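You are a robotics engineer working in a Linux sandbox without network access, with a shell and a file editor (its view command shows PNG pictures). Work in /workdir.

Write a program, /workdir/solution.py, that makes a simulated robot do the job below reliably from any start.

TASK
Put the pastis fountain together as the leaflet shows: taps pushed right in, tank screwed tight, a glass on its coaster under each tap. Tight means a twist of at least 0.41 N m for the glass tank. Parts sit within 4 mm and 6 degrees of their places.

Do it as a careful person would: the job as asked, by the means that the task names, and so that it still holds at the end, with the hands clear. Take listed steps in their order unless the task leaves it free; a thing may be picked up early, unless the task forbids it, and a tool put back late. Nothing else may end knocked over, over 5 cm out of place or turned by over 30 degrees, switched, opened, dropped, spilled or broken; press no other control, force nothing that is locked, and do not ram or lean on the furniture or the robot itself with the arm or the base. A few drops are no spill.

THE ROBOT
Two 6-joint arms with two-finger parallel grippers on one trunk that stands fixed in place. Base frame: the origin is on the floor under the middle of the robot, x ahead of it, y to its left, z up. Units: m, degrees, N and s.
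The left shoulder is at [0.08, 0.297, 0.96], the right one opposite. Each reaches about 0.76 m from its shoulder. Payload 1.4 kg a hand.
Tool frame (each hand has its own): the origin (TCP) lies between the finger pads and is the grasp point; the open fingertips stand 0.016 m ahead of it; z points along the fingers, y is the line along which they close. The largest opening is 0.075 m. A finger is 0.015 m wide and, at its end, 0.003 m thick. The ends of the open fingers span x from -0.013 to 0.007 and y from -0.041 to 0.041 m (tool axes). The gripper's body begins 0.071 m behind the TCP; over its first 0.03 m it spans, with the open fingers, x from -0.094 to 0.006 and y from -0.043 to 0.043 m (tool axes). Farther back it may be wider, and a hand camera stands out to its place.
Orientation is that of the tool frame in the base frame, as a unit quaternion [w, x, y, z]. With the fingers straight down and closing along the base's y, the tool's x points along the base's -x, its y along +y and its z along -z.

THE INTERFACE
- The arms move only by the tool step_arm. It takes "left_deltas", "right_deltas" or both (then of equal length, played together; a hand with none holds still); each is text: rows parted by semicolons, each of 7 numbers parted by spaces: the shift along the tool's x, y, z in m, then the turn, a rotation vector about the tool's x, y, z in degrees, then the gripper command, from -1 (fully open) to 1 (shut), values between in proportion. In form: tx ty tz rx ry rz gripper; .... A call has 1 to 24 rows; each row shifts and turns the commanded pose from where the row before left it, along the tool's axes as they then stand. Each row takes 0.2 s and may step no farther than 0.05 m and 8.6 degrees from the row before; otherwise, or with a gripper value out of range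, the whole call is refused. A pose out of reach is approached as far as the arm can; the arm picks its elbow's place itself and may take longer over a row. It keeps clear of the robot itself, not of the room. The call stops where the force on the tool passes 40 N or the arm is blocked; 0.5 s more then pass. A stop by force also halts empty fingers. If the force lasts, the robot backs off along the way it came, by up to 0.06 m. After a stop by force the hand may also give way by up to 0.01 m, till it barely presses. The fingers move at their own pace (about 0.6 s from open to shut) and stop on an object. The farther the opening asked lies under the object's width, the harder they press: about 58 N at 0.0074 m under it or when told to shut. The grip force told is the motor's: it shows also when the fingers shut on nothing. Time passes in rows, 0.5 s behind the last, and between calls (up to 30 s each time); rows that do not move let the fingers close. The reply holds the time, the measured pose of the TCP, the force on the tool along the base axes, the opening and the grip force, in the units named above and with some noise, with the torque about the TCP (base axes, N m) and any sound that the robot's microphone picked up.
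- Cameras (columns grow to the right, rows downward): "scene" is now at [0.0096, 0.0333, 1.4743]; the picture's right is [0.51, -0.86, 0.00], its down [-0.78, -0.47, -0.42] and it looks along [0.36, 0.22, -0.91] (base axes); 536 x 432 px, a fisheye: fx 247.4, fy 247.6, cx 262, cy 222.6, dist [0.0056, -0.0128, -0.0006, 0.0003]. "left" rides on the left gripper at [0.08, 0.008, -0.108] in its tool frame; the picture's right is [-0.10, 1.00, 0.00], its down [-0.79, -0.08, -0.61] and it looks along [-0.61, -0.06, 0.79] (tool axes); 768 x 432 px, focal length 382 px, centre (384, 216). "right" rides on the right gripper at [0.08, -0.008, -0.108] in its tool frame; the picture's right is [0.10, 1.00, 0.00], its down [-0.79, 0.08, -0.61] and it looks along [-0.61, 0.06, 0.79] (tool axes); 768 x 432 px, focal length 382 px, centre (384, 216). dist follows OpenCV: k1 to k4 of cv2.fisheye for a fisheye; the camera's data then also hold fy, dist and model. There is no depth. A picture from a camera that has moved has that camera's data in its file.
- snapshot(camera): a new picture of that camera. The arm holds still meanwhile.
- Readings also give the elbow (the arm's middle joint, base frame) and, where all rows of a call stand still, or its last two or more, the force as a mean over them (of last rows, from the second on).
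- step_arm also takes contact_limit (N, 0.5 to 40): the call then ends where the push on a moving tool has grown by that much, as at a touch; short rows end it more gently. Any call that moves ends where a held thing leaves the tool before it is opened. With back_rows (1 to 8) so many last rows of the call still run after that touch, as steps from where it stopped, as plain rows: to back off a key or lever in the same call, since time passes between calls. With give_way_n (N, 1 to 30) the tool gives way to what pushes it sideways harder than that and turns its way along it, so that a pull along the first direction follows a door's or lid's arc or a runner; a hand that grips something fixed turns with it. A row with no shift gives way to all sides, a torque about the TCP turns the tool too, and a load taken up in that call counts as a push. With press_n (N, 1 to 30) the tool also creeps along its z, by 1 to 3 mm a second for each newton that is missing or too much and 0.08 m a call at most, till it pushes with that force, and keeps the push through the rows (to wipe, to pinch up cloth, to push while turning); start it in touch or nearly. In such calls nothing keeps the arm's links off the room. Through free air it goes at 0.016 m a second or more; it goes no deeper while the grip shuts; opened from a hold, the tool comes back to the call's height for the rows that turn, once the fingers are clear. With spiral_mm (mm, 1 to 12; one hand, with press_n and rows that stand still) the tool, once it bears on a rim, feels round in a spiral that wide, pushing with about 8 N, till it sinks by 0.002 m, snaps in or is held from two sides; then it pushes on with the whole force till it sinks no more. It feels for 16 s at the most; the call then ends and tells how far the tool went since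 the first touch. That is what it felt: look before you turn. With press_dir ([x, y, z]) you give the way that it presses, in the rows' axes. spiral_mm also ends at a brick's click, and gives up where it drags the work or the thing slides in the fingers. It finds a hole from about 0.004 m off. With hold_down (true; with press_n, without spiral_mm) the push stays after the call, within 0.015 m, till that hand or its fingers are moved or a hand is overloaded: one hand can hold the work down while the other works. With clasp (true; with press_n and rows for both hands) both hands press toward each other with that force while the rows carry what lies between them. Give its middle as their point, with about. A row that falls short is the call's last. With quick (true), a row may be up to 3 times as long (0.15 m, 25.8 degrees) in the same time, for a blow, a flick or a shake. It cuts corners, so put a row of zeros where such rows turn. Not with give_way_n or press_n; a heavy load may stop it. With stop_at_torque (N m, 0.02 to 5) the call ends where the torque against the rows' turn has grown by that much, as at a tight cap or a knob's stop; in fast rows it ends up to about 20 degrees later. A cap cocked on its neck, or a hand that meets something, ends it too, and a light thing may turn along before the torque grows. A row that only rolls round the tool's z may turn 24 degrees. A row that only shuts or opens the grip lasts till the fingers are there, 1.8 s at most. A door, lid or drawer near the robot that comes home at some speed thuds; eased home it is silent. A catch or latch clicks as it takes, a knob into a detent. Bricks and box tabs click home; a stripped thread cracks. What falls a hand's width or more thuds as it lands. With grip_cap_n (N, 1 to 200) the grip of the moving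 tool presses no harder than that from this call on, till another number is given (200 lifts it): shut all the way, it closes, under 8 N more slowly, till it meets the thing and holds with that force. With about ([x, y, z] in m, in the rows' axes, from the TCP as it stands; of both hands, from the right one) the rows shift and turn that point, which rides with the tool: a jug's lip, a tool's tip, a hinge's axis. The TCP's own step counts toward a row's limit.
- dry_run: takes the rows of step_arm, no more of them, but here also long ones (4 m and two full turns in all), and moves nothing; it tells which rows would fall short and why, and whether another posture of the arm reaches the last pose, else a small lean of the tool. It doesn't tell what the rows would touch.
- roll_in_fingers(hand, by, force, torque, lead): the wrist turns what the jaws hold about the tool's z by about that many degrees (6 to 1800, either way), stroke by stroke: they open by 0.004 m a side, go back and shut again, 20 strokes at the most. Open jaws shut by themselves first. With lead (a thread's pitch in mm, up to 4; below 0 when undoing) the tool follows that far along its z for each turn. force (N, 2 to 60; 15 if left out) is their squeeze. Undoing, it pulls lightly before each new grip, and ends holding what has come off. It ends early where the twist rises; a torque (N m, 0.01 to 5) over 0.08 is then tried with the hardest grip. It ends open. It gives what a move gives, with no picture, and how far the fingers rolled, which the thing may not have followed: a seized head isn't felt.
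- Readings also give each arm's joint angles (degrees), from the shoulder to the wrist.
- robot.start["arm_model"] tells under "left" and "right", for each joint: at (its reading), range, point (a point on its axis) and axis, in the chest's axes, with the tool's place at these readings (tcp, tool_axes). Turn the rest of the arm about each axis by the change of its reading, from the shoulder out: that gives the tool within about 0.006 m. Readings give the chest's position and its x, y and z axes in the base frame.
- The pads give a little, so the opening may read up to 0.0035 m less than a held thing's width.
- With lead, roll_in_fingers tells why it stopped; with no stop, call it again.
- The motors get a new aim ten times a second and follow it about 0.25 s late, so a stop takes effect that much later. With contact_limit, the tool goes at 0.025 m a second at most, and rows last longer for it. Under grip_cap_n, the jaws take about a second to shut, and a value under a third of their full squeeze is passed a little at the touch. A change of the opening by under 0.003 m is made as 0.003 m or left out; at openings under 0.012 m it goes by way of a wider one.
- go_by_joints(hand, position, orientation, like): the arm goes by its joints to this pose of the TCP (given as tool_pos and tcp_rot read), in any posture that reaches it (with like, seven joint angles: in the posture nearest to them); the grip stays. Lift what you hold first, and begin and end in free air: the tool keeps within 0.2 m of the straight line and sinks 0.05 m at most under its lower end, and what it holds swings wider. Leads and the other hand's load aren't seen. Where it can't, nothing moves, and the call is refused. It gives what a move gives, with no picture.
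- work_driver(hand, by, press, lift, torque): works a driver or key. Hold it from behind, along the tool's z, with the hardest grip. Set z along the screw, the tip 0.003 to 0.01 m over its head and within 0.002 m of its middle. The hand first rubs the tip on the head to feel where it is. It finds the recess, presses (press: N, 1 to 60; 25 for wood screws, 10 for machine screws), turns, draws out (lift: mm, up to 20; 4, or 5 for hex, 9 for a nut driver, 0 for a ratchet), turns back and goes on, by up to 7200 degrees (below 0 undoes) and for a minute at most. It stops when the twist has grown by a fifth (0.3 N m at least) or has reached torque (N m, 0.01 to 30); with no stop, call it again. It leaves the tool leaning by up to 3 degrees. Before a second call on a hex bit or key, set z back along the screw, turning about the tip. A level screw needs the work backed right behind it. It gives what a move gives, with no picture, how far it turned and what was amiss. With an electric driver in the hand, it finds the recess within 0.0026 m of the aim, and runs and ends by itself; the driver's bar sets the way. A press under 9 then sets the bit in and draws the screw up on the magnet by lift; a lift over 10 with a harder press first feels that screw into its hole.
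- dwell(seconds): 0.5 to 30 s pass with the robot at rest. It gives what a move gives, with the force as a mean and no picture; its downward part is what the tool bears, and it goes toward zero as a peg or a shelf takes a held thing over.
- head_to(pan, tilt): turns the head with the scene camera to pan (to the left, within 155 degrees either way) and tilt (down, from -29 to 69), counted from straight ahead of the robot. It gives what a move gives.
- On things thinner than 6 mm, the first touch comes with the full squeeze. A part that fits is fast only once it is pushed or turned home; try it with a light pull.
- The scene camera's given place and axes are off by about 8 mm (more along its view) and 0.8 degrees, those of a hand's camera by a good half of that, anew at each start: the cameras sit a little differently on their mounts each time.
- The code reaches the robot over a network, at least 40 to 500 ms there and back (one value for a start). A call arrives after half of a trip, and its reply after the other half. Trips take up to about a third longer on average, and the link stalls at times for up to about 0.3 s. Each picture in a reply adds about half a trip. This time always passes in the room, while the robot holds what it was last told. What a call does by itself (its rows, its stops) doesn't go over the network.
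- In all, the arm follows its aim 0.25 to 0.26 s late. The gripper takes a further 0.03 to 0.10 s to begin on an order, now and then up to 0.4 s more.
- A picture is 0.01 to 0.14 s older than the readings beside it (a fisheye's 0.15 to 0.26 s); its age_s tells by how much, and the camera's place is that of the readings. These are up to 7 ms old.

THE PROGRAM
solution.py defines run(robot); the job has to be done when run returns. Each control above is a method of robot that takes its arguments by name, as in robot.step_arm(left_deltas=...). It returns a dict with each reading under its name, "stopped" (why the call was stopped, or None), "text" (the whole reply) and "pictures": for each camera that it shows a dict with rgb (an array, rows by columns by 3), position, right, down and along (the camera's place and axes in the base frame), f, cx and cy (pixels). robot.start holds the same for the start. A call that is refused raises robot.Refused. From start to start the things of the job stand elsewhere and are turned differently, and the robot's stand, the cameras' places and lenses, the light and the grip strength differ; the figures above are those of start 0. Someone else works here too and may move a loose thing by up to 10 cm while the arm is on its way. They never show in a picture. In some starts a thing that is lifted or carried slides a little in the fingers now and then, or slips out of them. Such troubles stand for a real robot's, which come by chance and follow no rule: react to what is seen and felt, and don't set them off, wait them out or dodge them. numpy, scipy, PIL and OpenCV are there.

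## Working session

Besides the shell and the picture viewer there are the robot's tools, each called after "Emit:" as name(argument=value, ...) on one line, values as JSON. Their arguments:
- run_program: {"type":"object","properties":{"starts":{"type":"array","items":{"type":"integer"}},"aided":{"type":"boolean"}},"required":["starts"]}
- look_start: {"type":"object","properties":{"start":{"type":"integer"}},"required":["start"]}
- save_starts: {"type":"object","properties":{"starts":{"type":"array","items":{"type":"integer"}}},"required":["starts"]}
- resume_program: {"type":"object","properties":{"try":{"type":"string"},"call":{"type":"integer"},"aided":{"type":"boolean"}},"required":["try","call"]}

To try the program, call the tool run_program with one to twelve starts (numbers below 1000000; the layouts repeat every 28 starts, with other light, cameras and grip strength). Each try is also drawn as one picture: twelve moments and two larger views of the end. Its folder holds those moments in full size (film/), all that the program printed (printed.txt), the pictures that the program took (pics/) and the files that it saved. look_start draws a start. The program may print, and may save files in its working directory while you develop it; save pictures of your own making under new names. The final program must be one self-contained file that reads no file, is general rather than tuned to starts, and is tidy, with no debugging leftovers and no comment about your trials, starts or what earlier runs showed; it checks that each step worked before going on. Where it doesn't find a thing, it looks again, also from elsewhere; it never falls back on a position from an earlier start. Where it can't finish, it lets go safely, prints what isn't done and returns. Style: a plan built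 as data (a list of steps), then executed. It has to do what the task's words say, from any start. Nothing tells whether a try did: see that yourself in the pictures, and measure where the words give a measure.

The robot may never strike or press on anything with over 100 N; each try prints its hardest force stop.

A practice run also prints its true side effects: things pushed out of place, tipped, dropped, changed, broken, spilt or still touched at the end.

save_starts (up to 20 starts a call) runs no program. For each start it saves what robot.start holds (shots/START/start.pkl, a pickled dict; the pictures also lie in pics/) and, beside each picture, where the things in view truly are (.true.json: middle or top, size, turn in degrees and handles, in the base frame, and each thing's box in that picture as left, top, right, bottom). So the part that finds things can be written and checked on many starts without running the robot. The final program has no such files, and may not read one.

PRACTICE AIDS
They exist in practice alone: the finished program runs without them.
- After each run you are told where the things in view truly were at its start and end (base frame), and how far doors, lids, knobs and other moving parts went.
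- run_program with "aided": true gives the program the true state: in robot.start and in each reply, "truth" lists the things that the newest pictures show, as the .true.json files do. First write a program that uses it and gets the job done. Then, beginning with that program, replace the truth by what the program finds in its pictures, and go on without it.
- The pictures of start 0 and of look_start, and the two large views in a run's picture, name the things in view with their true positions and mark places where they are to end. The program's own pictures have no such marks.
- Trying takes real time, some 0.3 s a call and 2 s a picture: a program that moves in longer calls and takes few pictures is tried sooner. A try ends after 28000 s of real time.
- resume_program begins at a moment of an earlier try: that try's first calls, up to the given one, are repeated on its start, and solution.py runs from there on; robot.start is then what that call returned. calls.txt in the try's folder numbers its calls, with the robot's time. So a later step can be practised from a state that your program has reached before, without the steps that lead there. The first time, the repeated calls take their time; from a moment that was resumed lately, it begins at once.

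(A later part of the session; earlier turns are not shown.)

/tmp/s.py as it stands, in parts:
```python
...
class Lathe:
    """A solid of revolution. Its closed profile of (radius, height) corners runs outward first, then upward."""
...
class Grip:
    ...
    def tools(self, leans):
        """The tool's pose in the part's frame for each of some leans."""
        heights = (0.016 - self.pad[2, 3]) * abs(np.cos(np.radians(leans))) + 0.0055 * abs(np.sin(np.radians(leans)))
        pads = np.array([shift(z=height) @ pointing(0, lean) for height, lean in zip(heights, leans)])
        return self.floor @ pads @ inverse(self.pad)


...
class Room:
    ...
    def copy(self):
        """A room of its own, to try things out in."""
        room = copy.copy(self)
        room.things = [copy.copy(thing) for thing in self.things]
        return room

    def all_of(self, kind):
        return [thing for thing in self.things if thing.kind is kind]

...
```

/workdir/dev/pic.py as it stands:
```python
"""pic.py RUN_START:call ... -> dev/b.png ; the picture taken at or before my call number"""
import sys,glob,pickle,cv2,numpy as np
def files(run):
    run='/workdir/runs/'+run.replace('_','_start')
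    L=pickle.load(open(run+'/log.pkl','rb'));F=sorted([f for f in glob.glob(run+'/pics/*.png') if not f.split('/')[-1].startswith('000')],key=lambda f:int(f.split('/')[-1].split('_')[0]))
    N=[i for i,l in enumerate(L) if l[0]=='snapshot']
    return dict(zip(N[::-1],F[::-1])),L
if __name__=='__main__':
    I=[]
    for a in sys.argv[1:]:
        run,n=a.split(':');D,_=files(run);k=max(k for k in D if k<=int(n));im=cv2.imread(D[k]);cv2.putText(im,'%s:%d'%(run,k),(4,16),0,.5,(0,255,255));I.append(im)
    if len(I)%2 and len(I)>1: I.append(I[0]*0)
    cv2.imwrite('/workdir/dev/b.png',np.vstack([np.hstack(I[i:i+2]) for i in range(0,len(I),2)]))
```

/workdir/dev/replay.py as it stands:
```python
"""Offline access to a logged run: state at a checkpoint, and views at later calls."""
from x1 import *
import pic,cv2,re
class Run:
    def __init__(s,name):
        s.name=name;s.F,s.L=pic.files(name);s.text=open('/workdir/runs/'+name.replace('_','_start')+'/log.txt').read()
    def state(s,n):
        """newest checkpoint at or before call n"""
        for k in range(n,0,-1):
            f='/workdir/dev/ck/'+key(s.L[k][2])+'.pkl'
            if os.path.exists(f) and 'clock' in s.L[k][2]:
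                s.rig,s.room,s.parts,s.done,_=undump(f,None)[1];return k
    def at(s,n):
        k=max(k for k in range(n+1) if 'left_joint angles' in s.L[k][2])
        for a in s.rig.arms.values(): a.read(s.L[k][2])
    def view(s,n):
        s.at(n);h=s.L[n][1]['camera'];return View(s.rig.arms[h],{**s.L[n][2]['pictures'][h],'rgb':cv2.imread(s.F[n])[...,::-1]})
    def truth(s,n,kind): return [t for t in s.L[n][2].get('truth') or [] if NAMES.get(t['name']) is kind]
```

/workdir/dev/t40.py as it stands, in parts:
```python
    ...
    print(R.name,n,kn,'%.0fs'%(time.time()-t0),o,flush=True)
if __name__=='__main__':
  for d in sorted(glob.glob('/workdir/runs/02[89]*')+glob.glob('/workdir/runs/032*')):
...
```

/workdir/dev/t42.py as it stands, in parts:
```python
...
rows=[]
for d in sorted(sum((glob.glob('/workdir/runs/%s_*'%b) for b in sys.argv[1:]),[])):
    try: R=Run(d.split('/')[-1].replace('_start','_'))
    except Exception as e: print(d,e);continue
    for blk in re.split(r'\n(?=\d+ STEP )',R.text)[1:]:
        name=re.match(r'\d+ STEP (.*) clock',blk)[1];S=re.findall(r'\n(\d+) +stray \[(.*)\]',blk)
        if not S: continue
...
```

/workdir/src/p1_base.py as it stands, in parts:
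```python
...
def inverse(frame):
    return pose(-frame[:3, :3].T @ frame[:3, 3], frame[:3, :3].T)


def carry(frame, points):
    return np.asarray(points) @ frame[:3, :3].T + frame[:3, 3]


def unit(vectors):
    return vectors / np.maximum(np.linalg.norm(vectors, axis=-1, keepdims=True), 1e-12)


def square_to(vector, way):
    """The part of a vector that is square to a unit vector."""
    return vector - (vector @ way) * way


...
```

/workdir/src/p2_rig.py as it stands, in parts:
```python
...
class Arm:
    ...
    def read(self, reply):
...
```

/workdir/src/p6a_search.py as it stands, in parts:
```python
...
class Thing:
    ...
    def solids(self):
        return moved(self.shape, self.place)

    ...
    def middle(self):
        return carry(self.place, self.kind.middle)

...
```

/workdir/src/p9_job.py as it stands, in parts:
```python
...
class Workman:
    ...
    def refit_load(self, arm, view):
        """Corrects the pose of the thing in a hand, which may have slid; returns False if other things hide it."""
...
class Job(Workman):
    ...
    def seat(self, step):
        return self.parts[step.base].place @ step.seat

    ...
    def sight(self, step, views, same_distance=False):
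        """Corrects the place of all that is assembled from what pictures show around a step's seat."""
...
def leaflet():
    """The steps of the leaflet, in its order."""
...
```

```bash
cd /workdir/dev; cat > t43.py <<'EOF'
"""offline replay of the looks of an insertion"""
from replay import *
import glob
class J(Job):
    def __init__(s,R):
        s.plan=leaflet();s.rig,s.room=R.rig,copy.deepcopy(R.room) if 0 else R.room;s.parts={k:R.parts[k.name] for k in s.plan if k.name in R.parts};s.done=[k for k in s.plan if k.name in R.done];s.lost=[];s.setbacks=collections.Counter();s.doubtful=[]
def cases(name,batches):
    for d in sorted(sum((glob.glob('/workdir/runs/%s_*'%b) for b in batches),[])):
        R=Run(d.split('/')[-1].replace('_start','_'))
        for blk in re.split(r'\n(?=\d+ STEP )',R.text)[1:]:
            m=re.match(r'(\d+) STEP (.*) clock',blk);t=list(re.finditer(r'take \w+ (\w+) grip (\d) lean (\S+)',blk))
            if m[2]==name and t and 'stray' in blk:
                b=blk[t[-1].start():].split('check')[0];N=sorted({int(x) for x in re.findall(r'\n(\d+) +held',b)})
                yield R,int(m[1]),t[-1][1],int(t[-1][2]),int(t[-1][3]),N;break
def replay(case,name,variant):
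    R,n0,hand,g,lean,N=case;R.state(n0);j=J(R);step=[s for s in j.plan if s.name==name][0]
    if step.base not in j.parts: return []
    for a in j.rig.arms.values(): a.load=None
    thing=j.room.all_of(step.kind)[0];arm=j.rig.arms[hand];thing.grip=GRIPS[step.kind][g];thing.hold=inverse(thing.grip.tools([lean])[0]);arm.load=thing;j.parts[step]=thing;thing.on_stand=False
    variant(j,step);out=[]
    for i,n in enumerate(N):
        v=R.view(n)
        if v.arm is not arm: continue
        try:
            j.refit_load(arm,v)
            if i: j.look_at(step,v,i==1)
        except Trouble as e: out.append(None);break
        a,b=R.truth(n,step.kind),R.truth(n,step.base.kind)
        if i and a and b and b[0]['tilt']<2:
            out.append((thing.middle-j.parts[step.base].middle-np.array(a[0]['centre'])+b[0]['centre'])*1000)
    return out
def plain(j,step): j.look_at=lambda step,v,first:j.sight(step,[v])
def nominal(j,step): plain(j,step);j.parts[step.base].place=j.seat(step.base)
def alone(j,step): plain(j,step);step.marks=[step.base]
def report(name,variants,batches):
    C=list(cases(name,batches))
    for v in variants:
        E=[replay(c,name,v) for c in C];e=np.array([x for o in E for x in o if x is not None]);h=np.hypot(e[:,0],e[:,1])
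        print(v.__name__,'lost',sum(any(x is None for x in o) for o in E),'n',len(e),'aside rms %.2f p90 %.1f p98 %.1f  z mean %.1f rms %.2f'%(np.sqrt((h**2).mean()),np.percentile(h,90),np.percentile(h,98),e[:,2].mean(),e[:,2].std()),
              [(c[0].name,round(max(np.hypot(*x[:2]) for x in o if x is not None))) for c,o in zip(C,E) if any(x is not None and np.hypot(*x[:2])>3.5 for x in o)],flush=True)
if __name__=='__main__': report(sys.argv[1],[globals()[v] for v in sys.argv[2:]],['028','029','032','037','039'])
EOF
time (python3 t43.py lid plain nominal > /tmp/o1 2>&1 & python3 t43.py lid alone >/tmp/o2 2>&1; python3 t43.py sieve plain >>/tmp/o2 2>&1; wait); cat /tmp/o1 /tmp/o2
```

```text
plain lost 4 n 306 aside rms 2.02 p90 3.3 p98 5.0  z mean 0.4 rms 1.45 [('028_141', 4), ('028_146', 4), ('028_151', 6), ('029_200', 4), ('032_198', 4), ('032_214', 5), ('037_221', 6), ('037_235', 5), ('039_240', 5), ('039_242', 4), ('039_253', 6), ('039_256', 5)]
nominal lost 1 n 306 aside rms 1.61 p90 2.6 p98 3.5  z mean -0.6 rms 0.79 [('028_141', 4), ('028_151', 6), ('029_201', 4), ('029_205', 4), ('032_198', 4), ('037_235', 4), ('039_256', 4)]
alone lost 5 n 292 aside rms 1.27 p90 1.7 p98 3.2  z mean -0.3 rms 0.65 [('028_151', 4), ('037_223', 6)]
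plain lost 0 n 287 aside rms 3.88 p90 4.9 p98 8.7  z mean -0.3 rms 0.56 [('028_120', 5), ('028_131', 5), ('028_134', 5), ('028_141', 5), ('029_201', 5), ('029_203', 4), ('029_205', 10), ('029_206', 4), ('029_211', 4), ('029_212', 4), ('032_166', 5), ('032_198', 4), ('032_208', 5), ('032_210', 5), ('032_214', 4), ('032_216', 5), ('037_221', 4), ('037_223', 4), ('037_226', 4), ('037_227', 4), ('037_229', 4), ('037_232', 4), ('037_235', 4), ('039_240', 4), ('039_242', 5), ('039_246', 4), ('039_250', 4), ('039_256', 6), ('039_258', 19)]
real	3m10.943s
user	5m43.902s
sys	0m14.886s
```

```bash
cd /workdir/dev; python3 - <<'EOF'
s=open('t43.py').read()
s=s.replace("out.append((thing.middle-j.parts[step.base].middle-np.array(a[0]['centre'])+b[0]['centre'])*1000)",
"B=j.parts[step.base];top=UP*B.kind.middle[2]*2;out.append((thing.place[:3,3]-carry(B.place,top)-(np.array(a[0]['centre'])-thing.kind.middle)+(b[0]['centre']+top/2))*1000)\n            d=unit(square_to(B.middle-v.eye,UP));out[-1]=np.array([d,np.cross(UP,d),UP])@out[-1]")
s=s.replace("'aside rms %.2f","'XX").replace("'n',len(e),","'n',len(e),'mean',e.mean(0).round(1),'sd',e.std(0).round(1),")
s=s.replace("def report(","""def narrow(j,step):
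    def look(step,v,first):
        if first: return j.sight(step,[v])
        old=sol.refine
        def r(solids,guess,views,spread,reach,*a,**k): return old(solids,guess,views,spread,reach,*a,**k) if reach<20 else Fit(guess)
        sol.refine=r
        try: j.sight(step,[v])
        finally: sol.refine=old
    j.look_at=look
def nom_narrow(j,step): nominal(j,step);narrow(j,step)
def alone_narrow(j,step): alone(j,step);narrow(j,step);j.parts[step.base].clarity*=.7
def report(""")
open('t43.py','w').write(s)
EOF
time (python3 t43.py lid nom_narrow alone_narrow > /tmp/o1 2>&1 & python3 t43.py sieve plain narrow >/tmp/o2 2>&1; wait); cat /tmp/o1 /tmp/o2
```

```text
Traceback (most recent call last):
  File "/workdir/dev/t43.py", line 53, in <module>
    if __name__=='__main__': report(sys.argv[1],[globals()[v] for v in sys.argv[2:]],['028','029','032','037','039'])
                             ~~~~~~^^^^^^^^^^^^^^^^^^^^^^^^^^^^^^^^^^^^^^^^^^^^^^^^^^^^^^^^^^^^^^^^^^^^^^^^^^^^^^^^^^
  File "/workdir/dev/t43.py", line 51, in report
    print(v.__name__,'lost',sum(any(x is None for x in o) for o in E),'n',len(e),'mean',e.mean(0).round(1),'sd',e.std(0).round(1),'XX p90 %.1f p98 %.1f  z mean %.1f rms %.2f'%(np.sqrt((h**2).mean()),np.percentile(h,90),np.percentile(h,98),e[:,2].mean(),e[:,2].std()),
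                                                                                                                                  ~~~~~~~~~~~~~~~~~~~~~~~~~~~~~~~~~~~~~~~~~~~~^~~~~~~~~~~~~~~~~~~~~~~~~~~~~~~~~~~~~~~~~~~~~~~~~~~~~~~~~~~~~~~~~~~~~~~~~~~~~~~~~~~~~~~~~~~~
TypeError: not all arguments converted during string formatting
Traceback (most recent call last):
  File "/workdir/dev/t43.py", line 53, in <module>
    if __name__=='__main__': report(sys.argv[1],[globals()[v] for v in sys.argv[2:]],['028','029','032','037','039'])
                             ~~~~~~^^^^^^^^^^^^^^^^^^^^^^^^^^^^^^^^^^^^^^^^^^^^^^^^^^^^^^^^^^^^^^^^^^^^^^^^^^^^^^^^^^
  File "/workdir/dev/t43.py", line 51, in report
    print(v.__name__,'lost',sum(any(x is None for x in o) for o in E),'n',len(e),'mean',e.mean(0).round(1),'sd',e.std(0).round(1),'XX p90 %.1f p98 %.1f  z mean %.1f rms %.2f'%(np.sqrt((h**2).mean()),np.percentile(h,90),np.percentile(h,98),e[:,2].mean(),e[:,2].std()),
                                                                                                                                  ~~~~~~~~~~~~~~~~~~~~~~~~~~~~~~~~~~~~~~~~~~~~^~~~~~~~~~~~~~~~~~~~~~~~~~~~~~~~~~~~~~~~~~~~~~~~~~~~~~~~~~~~~~~~~~~~~~~~~~~~~~~~~~~~~~~~~~~~
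TypeError: not all arguments converted during string formatting
real	1m58.883s
user	3m29.424s
sys	0m9.516s
```

```bash
cd /workdir/dev; sed -i "s/'XX p90/'aside rms %.2f p90/" t43.py; time (python3 t43.py lid nom_narrow alone_narrow > /tmp/o1 2>&1 & python3 t43.py sieve plain narrow >/tmp/o2 2>&1; wait); cat /tmp/o1 /tmp/o2
```

```text
nom_narrow lost 1 n 306 mean [ 0.8  0.1 -0.6] sd [1.2 0.5 0.8] aside rms 1.53 p90 2.4 p98 3.7  z mean -0.6 rms 0.79 [('028_151', 6), ('029_201', 4), ('032_198', 5), ('037_235', 4), ('039_241', 4)]
alone_narrow lost 0 n 307 mean [ 0.5  0.1 -0.3] sd [1.2 0.5 0.9] aside rms 1.39 p90 1.7 p98 4.4  z mean -0.3 rms 0.92 [('028_151', 5), ('029_206', 8), ('032_198', 4), ('037_223', 6)]
plain lost 0 n 287 mean [ 2.2 -0.  -0.2] sd [2.3 0.5 0.6] aside rms 3.24 p90 3.8 p98 8.0  z mean -0.2 rms 0.56 [('028_120', 4), ('028_131', 4), ('028_134', 4), ('028_141', 4), ('029_201', 4), ('029_205', 9), ('037_226', 6), ('037_235', 4), ('039_242', 4), ('039_256', 6), ('039_258', 21)]
narrow lost 0 n 287 mean [ 2.2 -0.  -0.3] sd [2.  0.5 0.7] aside rms 3.06 p90 3.8 p98 8.0  z mean -0.3 rms 0.73 [('028_120', 4), ('028_131', 4), ('028_134', 4), ('028_141', 4), ('029_201', 4), ('029_205', 9), ('037_226', 6), ('037_235', 4), ('039_242', 4), ('039_256', 6), ('039_258', 12)]
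real	3m23.084s
user	5m56.825s
sys	0m13.927s
```

```bash
cd /workdir/dev; cat > t44.py <<'EOF'
from t43 import *
SUP=[]
def mk(ri,ro,z0=85,z1=100,s=1.0):
    def v(j,step):
        narrow(j,step)
        TANK.solids[2]=Lathe([(ri,z0),(ro,z0),(ro,z1),(ri,z1)])
        TANK.solids[1]=Lathe([(0, 11), (18*s, 11), (31.5*s, 20), (40.2*s, 30), (45.7*s, 42), (46.8*s, 52), (43.7*s, 63), (34.8*s, 74), (ro, z0), (0, z0)],clear=True)
        old=j.refit
        def refit(t,*a,**k):
            r0=sol.refine
            def r(*a,**k):
                f=r0(*a,**k)
                if f.points: SUP.append(f.support)
                return f
            sol.refine=r
            try: old(t,*a,**k)
            finally: sol.refine=r0
        j.refit=refit
    v.__name__=str((ri,ro,z0,z1,s));return v
for a in eval(sys.argv[1]):
    SUP.clear();report('sieve',[mk(*a)],['032','037','039']);print('   support %.3f'%np.mean(SUP),flush=True)
EOF
time (python3 t44.py "[(26.2,28.4),(26.6,28.8),(27,29)]" > /tmp/o1 2>&1 & python3 t44.py "[(26.2,28.8),(26.5,29),(26,29)]" >/tmp/o2 2>&1; wait); cat /tmp/o1 /tmp/o2 | cut -c1-230
```

```text
(26.2, 28.4, 85, 100, 1.0) lost 0 n 173 mean [ 1.8 -0.1 -0.2] sd [1.6 0.4 0.8] aside rms 2.39 p90 3.2 p98 4.7  z mean -0.2 rms 0.83 [('037_226', 6), ('037_235', 4), ('039_242', 4), ('039_256', 6), ('039_258', 12)]
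   support 0.595
(26.6, 28.8, 85, 100, 1.0) lost 0 n 173 mean [ 0.1 -0.1  0.7] sd [1.2 0.4 1.1] aside rms 1.31 p90 1.8 p98 3.1  z mean 0.7 rms 1.13 [('037_226', 5), ('039_256', 4), ('039_258', 7)]
   support 0.598
(27, 29, 85, 100, 1.0) lost 0 n 173 mean [-0.8 -0.1  1.3] sd [1.3 0.4 1.1] aside rms 1.58 p90 2.1 p98 3.3  z mean 1.3 rms 1.14 [('037_226', 6), ('039_258', 11)]
   support 0.588
(26.2, 28.8, 85, 100, 1.0) lost 1 n 172 mean [ 0.2 -0.1  0.8] sd [1.1 0.4 0.7] aside rms 1.21 p90 1.9 p98 2.7  z mean 0.8 rms 0.66 [('037_226', 5), ('039_256', 4)]
   support 0.560
(26.5, 29, 85, 100, 1.0) lost 0 n 173 mean [-0.7 -0.1  1.2] sd [1.3 0.4 1.1] aside rms 1.51 p90 1.9 p98 3.1  z mean 1.2 rms 1.14 [('037_226', 6), ('039_258', 10)]
   support 0.574
(26, 29, 85, 100, 1.0) lost 1 n 172 mean [-0.6 -0.1  1.3] sd [1.1 0.4 0.7] aside rms 1.34 p90 1.9 p98 3.2  z mean 1.3 rms 0.73 [('037_226', 6)]
   support 0.530
real	2m56.563s
user	5m33.698s
sys	0m10.133s
```

```bash
cd /workdir; ls; wc -l src/*; cat dev/ed.py; cat dev/build.py; cat solution.py
```

```text
bak
dev
pics
runs
shots
solution.py
src
start0
   190 src/p1_base.py
   181 src/p2_rig.py
   140 src/p3_shapes.py
   165 src/p4_parts.py
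   153 src/p5_sight.py
   141 src/p6_calib.py
   219 src/p6a_search.py
   109 src/p7_room.py
   314 src/p8_holds.py
   742 src/p9_job.py
  2354 total
def sub(p,a,b):
    import glob
    p=glob.glob(f'/workdir/src/p{p}_*.py')[0];s=open(p).read();assert s.count(a)==1,(p,a,s.count(a));open(p,'w').write(s.replace(a,b))
import glob,sys
text="".join(open(f).read() for f in sorted(glob.glob('/workdir/src/p*.py')))
out=sys.argv[1] if len(sys.argv)>1 else '/workdir/solution.py'
open(out,'w').write(text)
print(out,len(text.splitlines()),'lines; longest',max(map(len,text.splitlines())))
import sys;sys.path.insert(0,'/workdir/dev')
import live
def run(robot): live.go(robot, keep=True)
```

```bash
cd /workdir; cat src/p9_job.py
```

```text
# ---------------------------------------------------------------- looking and handling

DOUBT = np.array([0.003, 0.003, 0.0018, 0.7, 0.7, 2])  # of the place of a thing that stands: m and degrees


class Workman:
    """The skills that the steps are made of."""

    def __init__(self, robot):
        self.rig = Rig(robot)
        self.room = Room(self.rig.arms)
        self.lost = []  # things that have to be looked for

    # moving about

    def other(self, arm):
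        return self.rig.arms[OTHER[arm.hand]]

    def move(self, arm, tool):
        ends = np.array([arm.joints, arm.chain.solve(tool)])
        self.rig.follow(arm, self.room.way(arm, ends, arm.width, arm.load and (arm.load.kind, arm.load.hold)))

    def park(self, arm):
        parked = mirrored(arm.hand, *PARKED)
        if arm.load:
            parked = pose(parked[:3, 3], spin([0, 0, yaw_of(parked) - yaw_of(arm.tool)]) @ arm.tool[:3, :3])
        if distance(arm.tool, parked) > 0.03:
            self.move(arm, parked)

    # looking

    def survey(self, kinds, change):
        """Looks over the table with both hands from changed outlooks, calibrates the arms and finds the parts."""
        views = []
        for arm in self.rig.arms.values():
            self.rig.line(self.other(arm), mirrored(OTHER[arm.hand], *PARKED), 0.03)
            for outlook in SURVEY:
                self.rig.line(arm, mirrored(arm.hand, *np.add(outlook, change)), 0.03)
                views.append(self.rig.picture(arm))
        self.rig.line(arm, mirrored(arm.hand, *PARKED), 0.03)
        calibrate(views, {hand: fit_mount([view for view in views if view.arm.hand == hand]) for hand in HANDS})
        self.room.board, things = find_parts(kinds, views)
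        self.room.things = things + [Thing(kind, self.room.board @ place) for kind, place in FITTINGS]

    def screens(self, *things):
        return [solid for other in self.room.things if other not in things and other.kind.mass
                and np.linalg.norm(other.middle - things[0].middle) < 0.2 for solid in other.solids]

    def refit(self, things, views, doubt=DOUBT, axes=np.eye(3), least=0.6):
        """Corrects the places of things that stand still, as one body.

        doubt is given along and about some axes, and least is the share of its usual clarity that the fit must have.
        """
        first, level = things[0], np.eye(4)
        if tilt_of(inverse(self.room.board) @ first.place) < 4:
            lean = spin(np.degrees(np.cross(first.place[:3, 2], self.room.board[:3, 2])))
            level = pose(first.middle, lean) @ pose(-first.middle)
        else:
            doubt = np.maximum(doubt, [0, 0, 0, 3, 3, 0])
        fits = (refine([solid for thing in things for solid in thing.solids], level, views, doubt * widen, 16 * widen,
                       pose(first.middle, axes), self.screens(*things)) for widen in (1, 2.5))
        fit = next(fits)
        if fit.support < 0.7 * first.clarity and (wide := next(fits)).support > max(fit.support + 0.08, 0.7 * first.clarity):
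            fit = wide
        if fit.support < least * first.clarity:
            raise Missing(first)
        for thing in things:
            thing.place = fit.place @ thing.place

    def refit_load(self, arm, view):
        """Corrects the pose of the thing in a hand, which may have slid; returns False if other things hide it."""
        thing = arm.load
        screens, points = self.screens(thing), thing.outline(view.eye)
        if view.sees(points, screens).sum() < 0.8 * view.sees(points).sum():
            return False
        doubt = np.array([0.002, 0.0005, 0.002, 1.5, 4, 2] if view.arm is arm else [0.002, 0.002, 0.002, 2, 3, 2])
        close, wide = (refine(thing.shape, thing.place, [view], doubt * widen, 14 * widen, arm.tool @ thing.grip.pad, screens)
                       for widen in (1, 3))
        fit = wide if wide.support > close.support + 0.04 else close
        if fit.support < 0.45 * thing.clarity:
            raise Trouble(f"the {thing.kind.name} does not show in the hand")
        thing.place, thing.hold = fit.place, inverse(arm.tool) @ fit.place
        return True

    def posts(self, arm, things, way, beside):
        """Tool poses that show things from the side of a way, their costs and their lines of sight.

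        They keep clear of some postures of the other arm.
        """
        middle, view, screens = things[0].middle, copy.copy(arm.view), self.screens(*things)
        for screen in screens:
            screen.clear = False  # what lies behind glass shows poorly
        tools = np.array([shift(*middle) @ turn_z(SIDE[arm.hand] * -heading) @ shift(-back, 0, 0.035) @ pointing(0, lean)
                          for heading in range(-30, 151, 15) for back in (0.08, 0.11, 0.14, 0.18) for lean in (15, 30, 45, 60)])
        sights = middle - (tools @ arm.mount)[:, :3, 3]
        costs = strain(arm, tools, 0, self.room, beside=beside) + 20 * np.linalg.norm(sights, axis=1) + 4 * abs(unit(sights) @ way)
        for index in np.flatnonzero(np.isfinite(costs)):
            view.camera, view.width = tools[index] @ arm.mount, FULL_OPENING
            costs[index] += sum(6 * (1 - view.sees(thing.outline(view.eye), screens).mean()) for thing in things)
        return tools, costs, unit(sights)

    def watch(self, things, way, beside=()):
        """Pictures of things from the side of a way, by a free hand that stays where it took the last one.

        Given the postures that the other arm will work in, a first picture from elsewhere tells the distance.
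        """
        choices = [(arm, *self.posts(arm, things, way, beside)) for arm in self.rig.arms.values() if arm.load is None]
        arm, tools, costs, sights = min(choices, key=lambda own: own[2].min())
        if not np.isfinite(costs.min()):
            raise Trouble(f"the {things[0].kind.name} cannot be seen from the side")
        chosen = [np.argmin(costs)]
        if len(beside):
            costs = self.posts(arm, things, way, beside[:1])[1] + np.where(sights @ sights[chosen[0]] < 0.6, 0, np.inf)
            chosen = [np.argmin(costs)] * bool(np.isfinite(costs.min())) + chosen
        else:
            self.park(self.other(arm))
        return [self.picture_from(arm, tools[index]) for index in chosen]

    def picture_from(self, arm, tool):
        self.move(arm, tool)
        if arm.opening != FULL_OPENING:
            self.rig.fingers(arm, FULL_OPENING)
        return self.rig.picture(arm)

    def overlook(self, point, heading):
        """A picture of a point from well above it, by a free hand that points roughly along a heading; None if none can."""
        choices = np.array(list(itertools.product(range(-60, 61, 20), (-10, 5, 20, 35), (0.2, 0.26, 0.32))))
        tools = np.array([pose(point) @ pointing(heading + turn, lean) @ shift(0.44 * back + 0.03, 0, -back)
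                          for turn, lean, back in choices])
        own = abs(choices[:, 0]) / 20 + 20 * choices[:, 2] + np.where(tools[:, 2, 3] < BOARD_HEIGHT + 0.175, np.inf, 0)
        arms = [arm for arm in self.rig.arms.values() if arm.load is None]
        costs = np.array([own + strain(arm, tools, 0, self.room) for arm in arms])
        if not np.isfinite(costs).any():
            return None
        arm, tool = arms[costs.min(1).argmin()], tools[costs.min(0).argmin()]
        self.park(self.other(arm))
        return self.picture_from(arm, tool)

    def overlooks(self, points, headings):
        views = [self.overlook(point, heading) for point, heading in zip(points, itertools.cycle(headings))]
        return [view for view in views if view]

    def find(self, thing):
        """Looks for a thing that was missed: where it was, near there, then all over the board.

        What is found at a new place has to show again in fresh pictures.
        """
        board, kind = self.room.board, thing.kind
        others = [own for own in self.room.things if own not in self.lost and own.hold is None]
        was = carry(inverse(board), thing.middle)
        last = was * [1, 1, 0]
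        spots = grid((-0.25, 0.22), (-0.55, 0.55), 0.005)
        solids = [solid for own in others for solid in own.solids]
        free, open_above = (gap(solids, carry(board, np.insert(spots, 2, height + 0.005, axis=1))) > 0 for height in (0, FOOT_TOP))
        around = [last + [x, y, 0] for x, y in ((-0.07, 0.07), (0.07, 0.07), (0.07, -0.07), (-0.07, -0.07))]
        everywhere = np.insert(grid((-0.08, 0.09), (-0.42, 0.43), 0.14), 2, 0, axis=1)
        views = []
        for points, reach, least in (([was] * 3, 0.13, 0.68), (around, 0.2, 0.62), (everywhere, 1.0, 0.55)):
            views += self.overlooks(carry(board, np.array(points)), (-55, 0, 55))
            for place in (thing.place, thing.origin):
                middle = carry(place, kind.middle)
                fit = refine(thing.shape, place, nearest_views(views, middle), [0.003] * 3 + [2] * 3, 10, pose(middle),
                             self.screens(thing))
                if fit.sureness > 0.68 * thing.clarity:
                    thing.place, thing.clarity = fit.place, 0.8 * thing.clarity
                    return
            near = np.linalg.norm(spots - last[:2], axis=1) < reach
            grounds = [(board, spots[near & free]), (board @ shift(z=FOOT_TOP), spots[near & ~free & open_above])]
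            fits = loose_fits(kind, 1, grounds, views, others)
            if kind is not FOOT and not pick_out([kind], fits, others, 0.9):
                fits += askew_fits(kind, board, spots[near], views, others)
            for found in pick_out([kind] * 2, fits, others, least):
                taken = self.overlooks([found.middle] * 2, (30, -30))
                fit = refine(found.shape, found.place, taken, [0.002] * 3 + [2] * 3, 8, pose(found.middle), self.screens(found, thing))
                if fit.sureness > 0.5 * kind.clarity:
                    thing.place, thing.on_stand = found.place, False
                    return
                views += taken
        raise Trouble(f"the {kind.name} cannot be found")

    # handling

    def grasp(self, hold):
        arm, thing, grip = hold.arm, hold.thing, hold.grip
        self.park(self.other(arm))
        self.rig.fingers(arm, grip.opening)
        for turn in range(3):
            short = thing.place @ hold.tool @ shift(z=-STAND_OFF)
            if turn == 0 or distance(arm.tool, short) > 0.006:
                self.move(arm, short)
                self.refit([thing], [self.rig.picture(arm)])
        goal = thing.place @ hold.tool
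        self.rig.line(arm, goal, 0.015)
        self.rig.settle(arm, goal, goal[:3, 1], tolerance=0.0011)
        if distance(arm.tool, goal) < 0.003 + 0.05 * grip.width:
            self.rig.fingers(arm, 0, grip.force)
        if not -0.005 < arm.width - grip.width < 0.003:
            self.release(arm, grip)
            raise Missing(thing)
        off = inverse(arm.tool) @ goal
        arm.load, thing.grip, thing.on_stand, thing.origin = thing, grip, False, thing.place
        thing.hold = shift(off[0, 3], 0, off[2, 3]) @ inverse(hold.tool)

    def take(self, hold, way_out):
        self.grasp(hold)
        self.rig.line(hold.arm, displaced(hold.arm.tool, way_out), 0.012)
        self.refit_load(hold.arm, self.rig.picture(hold.arm))

    def release(self, arm, grip):
        if arm.load:
            arm.unload()
        self.rig.fingers(arm, grip.opening)
        self.rig.line(arm, arm.tool @ shift(z=-STAND_OFF), 0.015)

    def lower(self, arm, goal, way_out, force):
        """Moves the tool to a pose against a way out, or until its load is stopped, and presses there."""
        for _ in range(20):
            left = (arm.tool - goal)[:3, 3] @ way_out
            self.rig.line(arm, displaced(goal, way_out * max(left - 0.013, -0.0012)), 0.005, push=0)
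            if not 0.0005 < (arm.tool - goal)[:3, 3] @ way_out < left - 0.001:
                break
        self.shove(arm, way_out, force)

    def shove(self, arm, way_out, force):
        """Presses the thing in a hand against a way out until it yields no more, and eases off."""
        with contextlib.suppress(Stopped):
            for _ in range(4):
                before = arm.tool
                self.rig.press(arm, -force * way_out, arm.load.place[:3, 3])
                if distance(arm.tool, before) < 0.002:
                    break
        self.rig.press(arm)

    def turn_for(self, arm, step, seat):
        return best_turn(self.room, arm, (arm.load.kind, arm.load.hold), arm.load.grip.opening, step, seat)

    def set_down(self, arm, place):
        """Stands the thing in a hand on the board."""
        thing = arm.load
        thing.hold = thing.hold @ inverse(self.turn_for(arm, ON_BOARD, place))
        self.move(arm, shift(z=LIFT) @ place @ inverse(thing.hold))
        self.refit_load(arm, self.rig.picture(arm))
        self.lower(arm, place @ inverse(thing.hold), UP, 1.0)
        self.release(arm, thing.grip)
        self.refit([thing], [self.rig.picture(arm)], 1.6 * DOUBT)

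    def transfer(self, thing, place):
        """Moves a thing to a place on the board."""
        hold = best_hold(self.room, thing, ON_BOARD, place)
        self.take(hold, LIFT * UP)
        self.set_down(hold.arm, place)

    def stage(self, thing, step, seat):
        """Moves a thing to where it is easier to bring to a seat, if that helps; returns whether it can get there."""
        cost, place = stopover(self.room, thing, step, seat)
        if place is not None:
            self.transfer(thing, place)
        return np.isfinite(cost)

    def tip_over(self, thing):
        """Lets a thing that lies on one side fall on the other; it then has to be looked for."""
        place = tipping_place(self.room, thing)
        self.stage(thing, ON_BOARD, place)
        self.transfer(thing, place)

    def set_aside(self, arm):
        """Puts the thing in a hand on a free spot of the board nearby, unless it already rests on the board."""
        thing = arm.load
        if self.room.height_of(thing) < 0.003:
            self.release(arm, thing.grip)
            raise Missing(thing, "had to be let go")
        for stances in (lying(thing) or standing(thing), every_way(pose(rotation=thing.place[:3, :3]))):
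            places, costs = spare_places(self.room, thing, stances)
            tools = places[:, None] @ thing.kind.turns @ inverse(thing.hold)
            costs += strain(arm, tools, LIFT * UP, self.room, thing.grip.opening).min(1)
            if np.isfinite(costs.min()):
                return self.set_down(arm, places[np.argmin(costs)])
        raise Trouble(f"the {thing.kind.name} cannot be put down as it is held")

    def let_down(self, arm):
        """Lowers the thing in a hand onto whatever is under it, and lets go."""
        thing = arm.load
        with contextlib.suppress(Trouble):
            self.lower(arm, displaced(arm.tool, -self.room.height_of(thing) * UP), UP, 1.0)
        self.release(arm, thing.grip)
< truncated lines 288-421 >
...arm, [self.posture(self.angle * (1 - share)) for share in eased(14)])
        self.rig.fingers(arm, 0, self.grip.force)
        self.angle = 0
        if abs(arm.width - self.grip.width) > 0.005:
            raise Missing(self.thing)

    def tighten(self):
        """Returns whether the part got tight within two turns more than its thread has."""
        self.arm.unload()
        while self.twist < TIGHT and self.turned < 360 * (self.step.thread / PITCH + 2):
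            self.thing.place = self.seat @ shift(z=max(self.thread - self.turned * PITCH / 360, 0))
            if self.angle:
                self.regrip()
            self.stroke()
        self.thing.place = self.seat @ shift(z=self.thread * (self.twist < TIGHT))
        return self.twist >= TIGHT


class Threading(Insertion):
    """An insertion that is home when, after a first stroke of screwing, the thread holds against a light pull."""

    screwing = None

    def probe_for(self, attempt):
        """The watching camera tells distance least well, so after a miss the part is offered nearer to it or farther."""
        toward = carry(inverse(self.job.seat(self.step)), self.watcher.view.eye)
        return unit(square_to(toward, self.step.out)) * (0, 0.002, -0.002, 0.001)[attempt % 4]

    def is_home(self, attempt):
        if not super().is_home(attempt):
            return False
        arm, step = self.arm, self.step
        self.screwing = Screwing(self.rig, arm, step, self.job.seat(step))
        self.screwing.stroke()
        self.rig.line(arm, displaced(arm.tool, 0.009 * UP), 0.005, push=0)
        self.look()
        if self.job.offset(step)[0] > step.thread + 0.0025:
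            return False
        self.job.shove(arm, UP, step.force)
        self.look()
        return True


# ---------------------------------------------------------------- the job

SURVEY_CHANGES = [(0, 0, 0, 0, 0), (0.04, 0.02, -0.01, -10, 0), (0.01, -0.04, 0.02, 12, 4)]
TRIES = 6


class Job(Workman):
    """Carries out the steps of a plan."""

    def __init__(self, robot, plan):
        super().__init__(robot)
        self.plan, self.done = plan, []
        self.parts = {}  # the thing that was chosen for each step
        self.setbacks = collections.Counter()
        self.doubtful = []  # done steps whose parts may have been knocked

    # parts and their seats

    def seat(self, step):
        return self.parts[step.base].place @ step.seat

    def way_out(self, step):
        return self.seat(step)[:3, :3] @ step.out

    def offset(self, step):
        """How far a step's part is out of its seat, aside of it and turned from it."""
        error = inverse(self.seat(step)) @ self.parts[step].place
        away = carry(error, step.nose) - step.nose
        turned = min(angle_between(error, turn) for turn in step.kind.turns) if step.kind.period else tilt_of(error)
        return away @ step.out, np.linalg.norm(square_to(away, step.out)), turned

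    def at_seat(self, step):
        out, aside, _ = self.offset(step)
        return -0.006 < out < step.hover and aside < 0.012

    def lodged(self, step):
        """Whether a step's part sits in its seat so deep that it must not be pulled, only driven farther."""
        return (step in self.parts and self.parts[step].hold is None and self.at_seat(step)
                and self.offset(step)[0] < step.thread + max(step.depth / 2, 0.003))

    def sight(self, step, views, same_distance=False):
        """Corrects the place of all that is assembled from what pictures show around a step's seat."""
        marks, before = [self.parts[own] for own in step.marks], self.seat(step)
        doubt = DOUBT * [0.05 if same_distance else 1, 1, 1, 1, 1, 1]
        bearing = np.degrees(np.arctan2(*(marks[0].middle - views[-1].eye)[1::-1]))
        self.refit(marks, views, doubt, spin(bearing * UP), 0.48)
        for own in {*self.done, step}:
            if self.parts[own] not in marks and self.parts[own].hold is None:
                self.parts[own].place = displaced(self.parts[own].place, (self.seat(step) - before)[:3, 3])

    def check(self, step, view):
        """Raises unless a picture shows a step's part in its seat."""
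        thing, doubt = self.parts[step], np.array([0.002, 0.002, 0.0012, 2, 2, 2])
        if step.action is not Job.fit and self.lodged(step):
            thing.place = self.seat(step) @ pose(step.out * self.offset(step)[0] / 2)
            doubt[:3] = 0.0004 + 0.003 * step.out
        if step.thread:
            self.refit([self.parts[step.base], thing], [view], least=0.48)
        self.sight(step, [view], bool(step.thread))
        self.refit([thing], [view], doubt, self.seat(step)[:3, :3], 0.48)
        out, aside, turned = self.offset(step)
        lenience = 0.0004 * self.setbacks[step]
        if out > step.proud + lenience or aside > step.slack + 0.0015 + lenience / 2 or turned > 5.5:
            raise Trouble(f"the {step.kind.name} is not in its seat")
        if thing.kind.period:
            thing.place = min(thing.place @ thing.kind.turns, key=lambda own: angle_between(own, self.seat(step)))

    def verify(self, step, arm):
        """Checks a step from where the hand that did it stands; if that shows too little or a fault, from the side."""
        things, way_out = [self.parts[step.base], self.parts[step]], self.way_out(step)
        square = abs(unit(self.seat(step)[:3, 3] - (arm.tool @ arm.mount)[:3, 3]) @ way_out) < 0.3
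        if square or step.action is Job.fit:
            with contextlib.suppress(Trouble):
                return self.check(step, self.rig.picture(arm))
        return self.check(step, self.watch(things, way_out)[0])

    # getting hold of a step's part

    def choose(self, step):
        if step not in self.parts or distance(self.parts[step].place, self.seat(step)) > 0.08:
            self.parts.pop(step, None)
            steps = [own for own in self.plan if own.kind is step.kind and own not in self.parts]
            things = [thing for thing in self.room.all_of(step.kind) if thing not in self.parts.values()]
            self.parts[step] = best_part(self.room, things, steps, self.parts[self.plan[0]].place)
        return self.parts[step]

    def free_hands(self):
        for arm in self.rig.arms.values():
            if arm.load:
                self.set_aside(arm)

    def fetch(self, step):
        """Gets a step's part into a hand; returns that arm and the turn in which to seat the part."""
        for arm in self.rig.arms.values():
            if arm.load and arm.load is self.parts.get(step):
                with contextlib.suppress(Trouble):
                    self.park(self.other(arm))
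                    return arm, self.turn_for(arm, step, self.seat(step))
        self.free_hands()
        thing = self.choose(step)
        if not self.at_seat(step) and not self.stage(thing, step, self.seat(step)) and thing.kind is TAP:
            self.tip_over(thing)
        hold = best_hold(self.room, thing, step, self.seat(step))
        self.take(hold, self.way_out(step) * step.hover if self.at_seat(step) else LIFT * UP)
        return hold.arm, self.turn_for(hold.arm, step, self.seat(step))

    def grasp_in_place(self, step):
        self.free_hands()
        hold = hold_in_place(self.room, self.parts[step], step)
        self.grasp(hold)
        return hold.arm

    # the actions of the plan

    def stand(self, step):
        """Stands the foot where the hands can do the later steps."""
        self.free_hands()
        self.parts = {step: self.room.all_of(FOOT)[0]}
        for thing, place in arrangement(self.room, self.plan[1:]):
            self.transfer(thing, place)

    def fit(self, step):
        """Takes a part and puts it on its seat."""
        arm, turn = self.fetch(step)
        Insertion(self, arm, step, turn, arm).run()
        self.release(arm, arm.load.grip)
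        self.verify(step, arm)

    def plug(self, step):
        """Takes a tap and pushes it right in."""
        if self.lodged(step):
            arm = self.grasp_in_place(step)
            self.shove(arm, self.way_out(step), step.force)
        else:
            arm, turn = self.fetch(step)
            Insertion(self, arm, step, turn, arm).run()
        self.release(arm, arm.load.grip)
        self.verify(step, arm)

    def screw(self, step):
        """Takes the tank, sets it on the thread while the other hand's camera watches, and turns it tight."""
        if self.lodged(step):
            arm = self.grasp_in_place(step)
            screwing = Screwing(self.rig, arm, step, self.seat(step))
        else:
            arm, turn = self.fetch(step)
            seated = self.seat(step) @ turn
            sweep = np.array([seated @ turn_z(-share * step.sweep) @ inverse(arm.load.hold) for share in (0, 0.5, 1)])
            views = self.watch([self.parts[step.base], Thing(step.kind, seated)], UP, [arm.joints, *arm.chain.solve(sweep)])
            self.sight(step, views)
            threading = Threading(self, arm, step, turn, self.other(arm))
            threading.run()
            screwing = threading.screwing
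        tight = screwing.tighten()
        self.release(arm, screwing.grip)
        self.verify(step, arm)
        if not tight:
            raise Trouble(f"the {step.kind.name} does not get tight")

    # running the plan

    def look_over(self):
        """Surveys the table, and again from other outlooks while something is not found."""
        for change in SURVEY_CHANGES[:-1]:
            with contextlib.suppress(Trouble):
                return self.survey([step.kind for step in self.plan], change)
        return self.survey([step.kind for step in self.plan], SURVEY_CHANGES[-1])

    def riders(self, thing):
        """The steps that have put parts on a thing, or on those parts."""
        found = []
        for step in self.done:
            if step.base and self.parts[step.base] in [thing, *(self.parts[own] for own in found)]:
                found.append(step)
        return found

    def regain(self, thing):
        """Finds a lost thing. If it has moved, the parts on it are lost too; if it fell hard, it may have hit others."""
        before, riders = thing.place, self.riders(thing)
        self.lost += [self.parts[step] for step in riders if self.parts[step] not in self.lost]
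        self.find(thing)
        if thing.kind.period:
            thing.place = min(thing.place @ thing.kind.turns, key=lambda own: angle_between(own, before))
        self.lost.remove(thing)
        stayed = distance(thing.place, before) < 0.008
        if stayed and thing in map(self.parts.get, self.done[1:]):
            thing.place = before
        for step in riders:
            self.parts[step].place = self.seat(step)
            if stayed:
                self.lost.remove(self.parts[step])
        if thing.kind is FOOT and not riders:
            self.done = []
        elif not stayed and thing.kind.mass >= GLASS.mass and before[2, 3] > self.room.board[2, 3] + 0.01:
            self.doubtful = [step for step in self.done[1:] if not self.riders(self.parts[step])]

    def review(self, step):
        """Sees from the side how a done step's part sits now."""
        views = self.watch([self.parts[step], self.parts[step.base]], self.way_out(step))
        self.sight(step, views)
        self.refit([self.parts[step]], views, least=0.48)

    def recover(self):
        """Gets empty hands clear, finds what is lost and takes back the steps that no longer hold."""
        for arm in self.rig.arms.values():
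            if arm.load is None and arm.opening == 0:
                self.rig.fingers(arm, min(arm.width + 0.02, FULL_OPENING))
                with contextlib.suppress(Trouble):
                    self.rig.line(arm, arm.tool @ shift(z=-STAND_OFF))
        while self.lost or self.doubtful:
            if self.lost:
                self.regain(self.lost[0])
            elif (step := self.doubtful.pop()) in self.done:
                self.review(step)
            self.done = [step for step in self.done if not step.base or self.at_seat(step) and self.offset(step)[2] < 10]

    def perform(self, step):
        self.recover()
        if step is self.next_step():
            step.action(self, step)
            self.done.append(step)

    def next_step(self):
        return next((step for step in self.plan if step not in self.done), None)

    def work(self):
        self.look_over()
        while step := self.next_step():
            try:
                self.perform(step)
            except (Trouble, ValueError) as trouble:
                self.setbacks[step] += 1
                if self.setbacks[step] == TRIES:
                    raise Trouble(trouble) from trouble
                if isinstance(trouble, Missing) and trouble.thing not in self.lost:
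                    self.lost.append(trouble.thing)
                elif len(step.marks) > 1 and self.setbacks[step] == 2:
                    self.doubtful.append(step.base)

    def leave(self):
        """Puts down whatever is held and draws the hands back."""
        for arm in self.rig.arms.values():
            for put_down in (self.set_aside, self.set_aside, self.let_down, self.let_down):
                with contextlib.suppress(Trouble, ValueError):
                    if arm.load:
                        put_down(arm)
                    self.park(arm)

    def run(self):
        try:
            self.work()
        except Trouble as trouble:
            print(f"Stopped because {trouble}.")
            print("Not done:", ", ".join(step.name for step in self.plan if step not in self.done))
        else:
            print("The fountain is assembled.")
        if self.room.board is not None:
            self.leave()


def leaflet():
    """The steps of the leaflet, in its order."""
    foot = Step("foot", Job.stand, FOOT)
    coasters = [Step(f"{name} coaster", Job.fit, COASTER, foot, shift(x, 0, FOOT_TOP), depth=0.001, slack=0.002)
                for name, x in (("first", 0.072), ("second", -0.072))]
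    glasses = [Step(f"{name} glass", Job.fit, GLASS, coaster, shift(z=0.004), depth=0.01, slack=0.0018, landmark=foot)
               for name, coaster in zip(("first", "second"), coasters)]
    block = Step("tap block", Job.fit, BLOCK, foot, shift(z=0.122), depth=0.017, force=3)
    taps = [Step(f"{name} tap", Job.plug, TAP, block, turn_z(yaw) @ shift(0.028, 0, 0.012), depth=0.017, force=8,
                 out=(1, 0, 0), proud=0.0016) for name, yaw in (("first", 0), ("second", 180))]
    seal = Step("seal", Job.fit, SEAL, block, shift(z=0.027), depth=0.013)
    tank = Step("tank", Job.screw, TANK, block, shift(z=0.0314), depth=0.003, slack=0.004, thread=0.0075, sweep=75)
    sieve = Step("sieve", Job.fit, SIEVE, tank, shift(z=0.071), depth=0.029)
    lid = Step("lid", Job.fit, LID, sieve, shift(z=0.0365), depth=0.0065, landmark=tank)
    return [foot, *coasters, *glasses, block, *taps, seal, tank, sieve, lid]


def run(robot):
    Job(robot, leaflet()).run()
```

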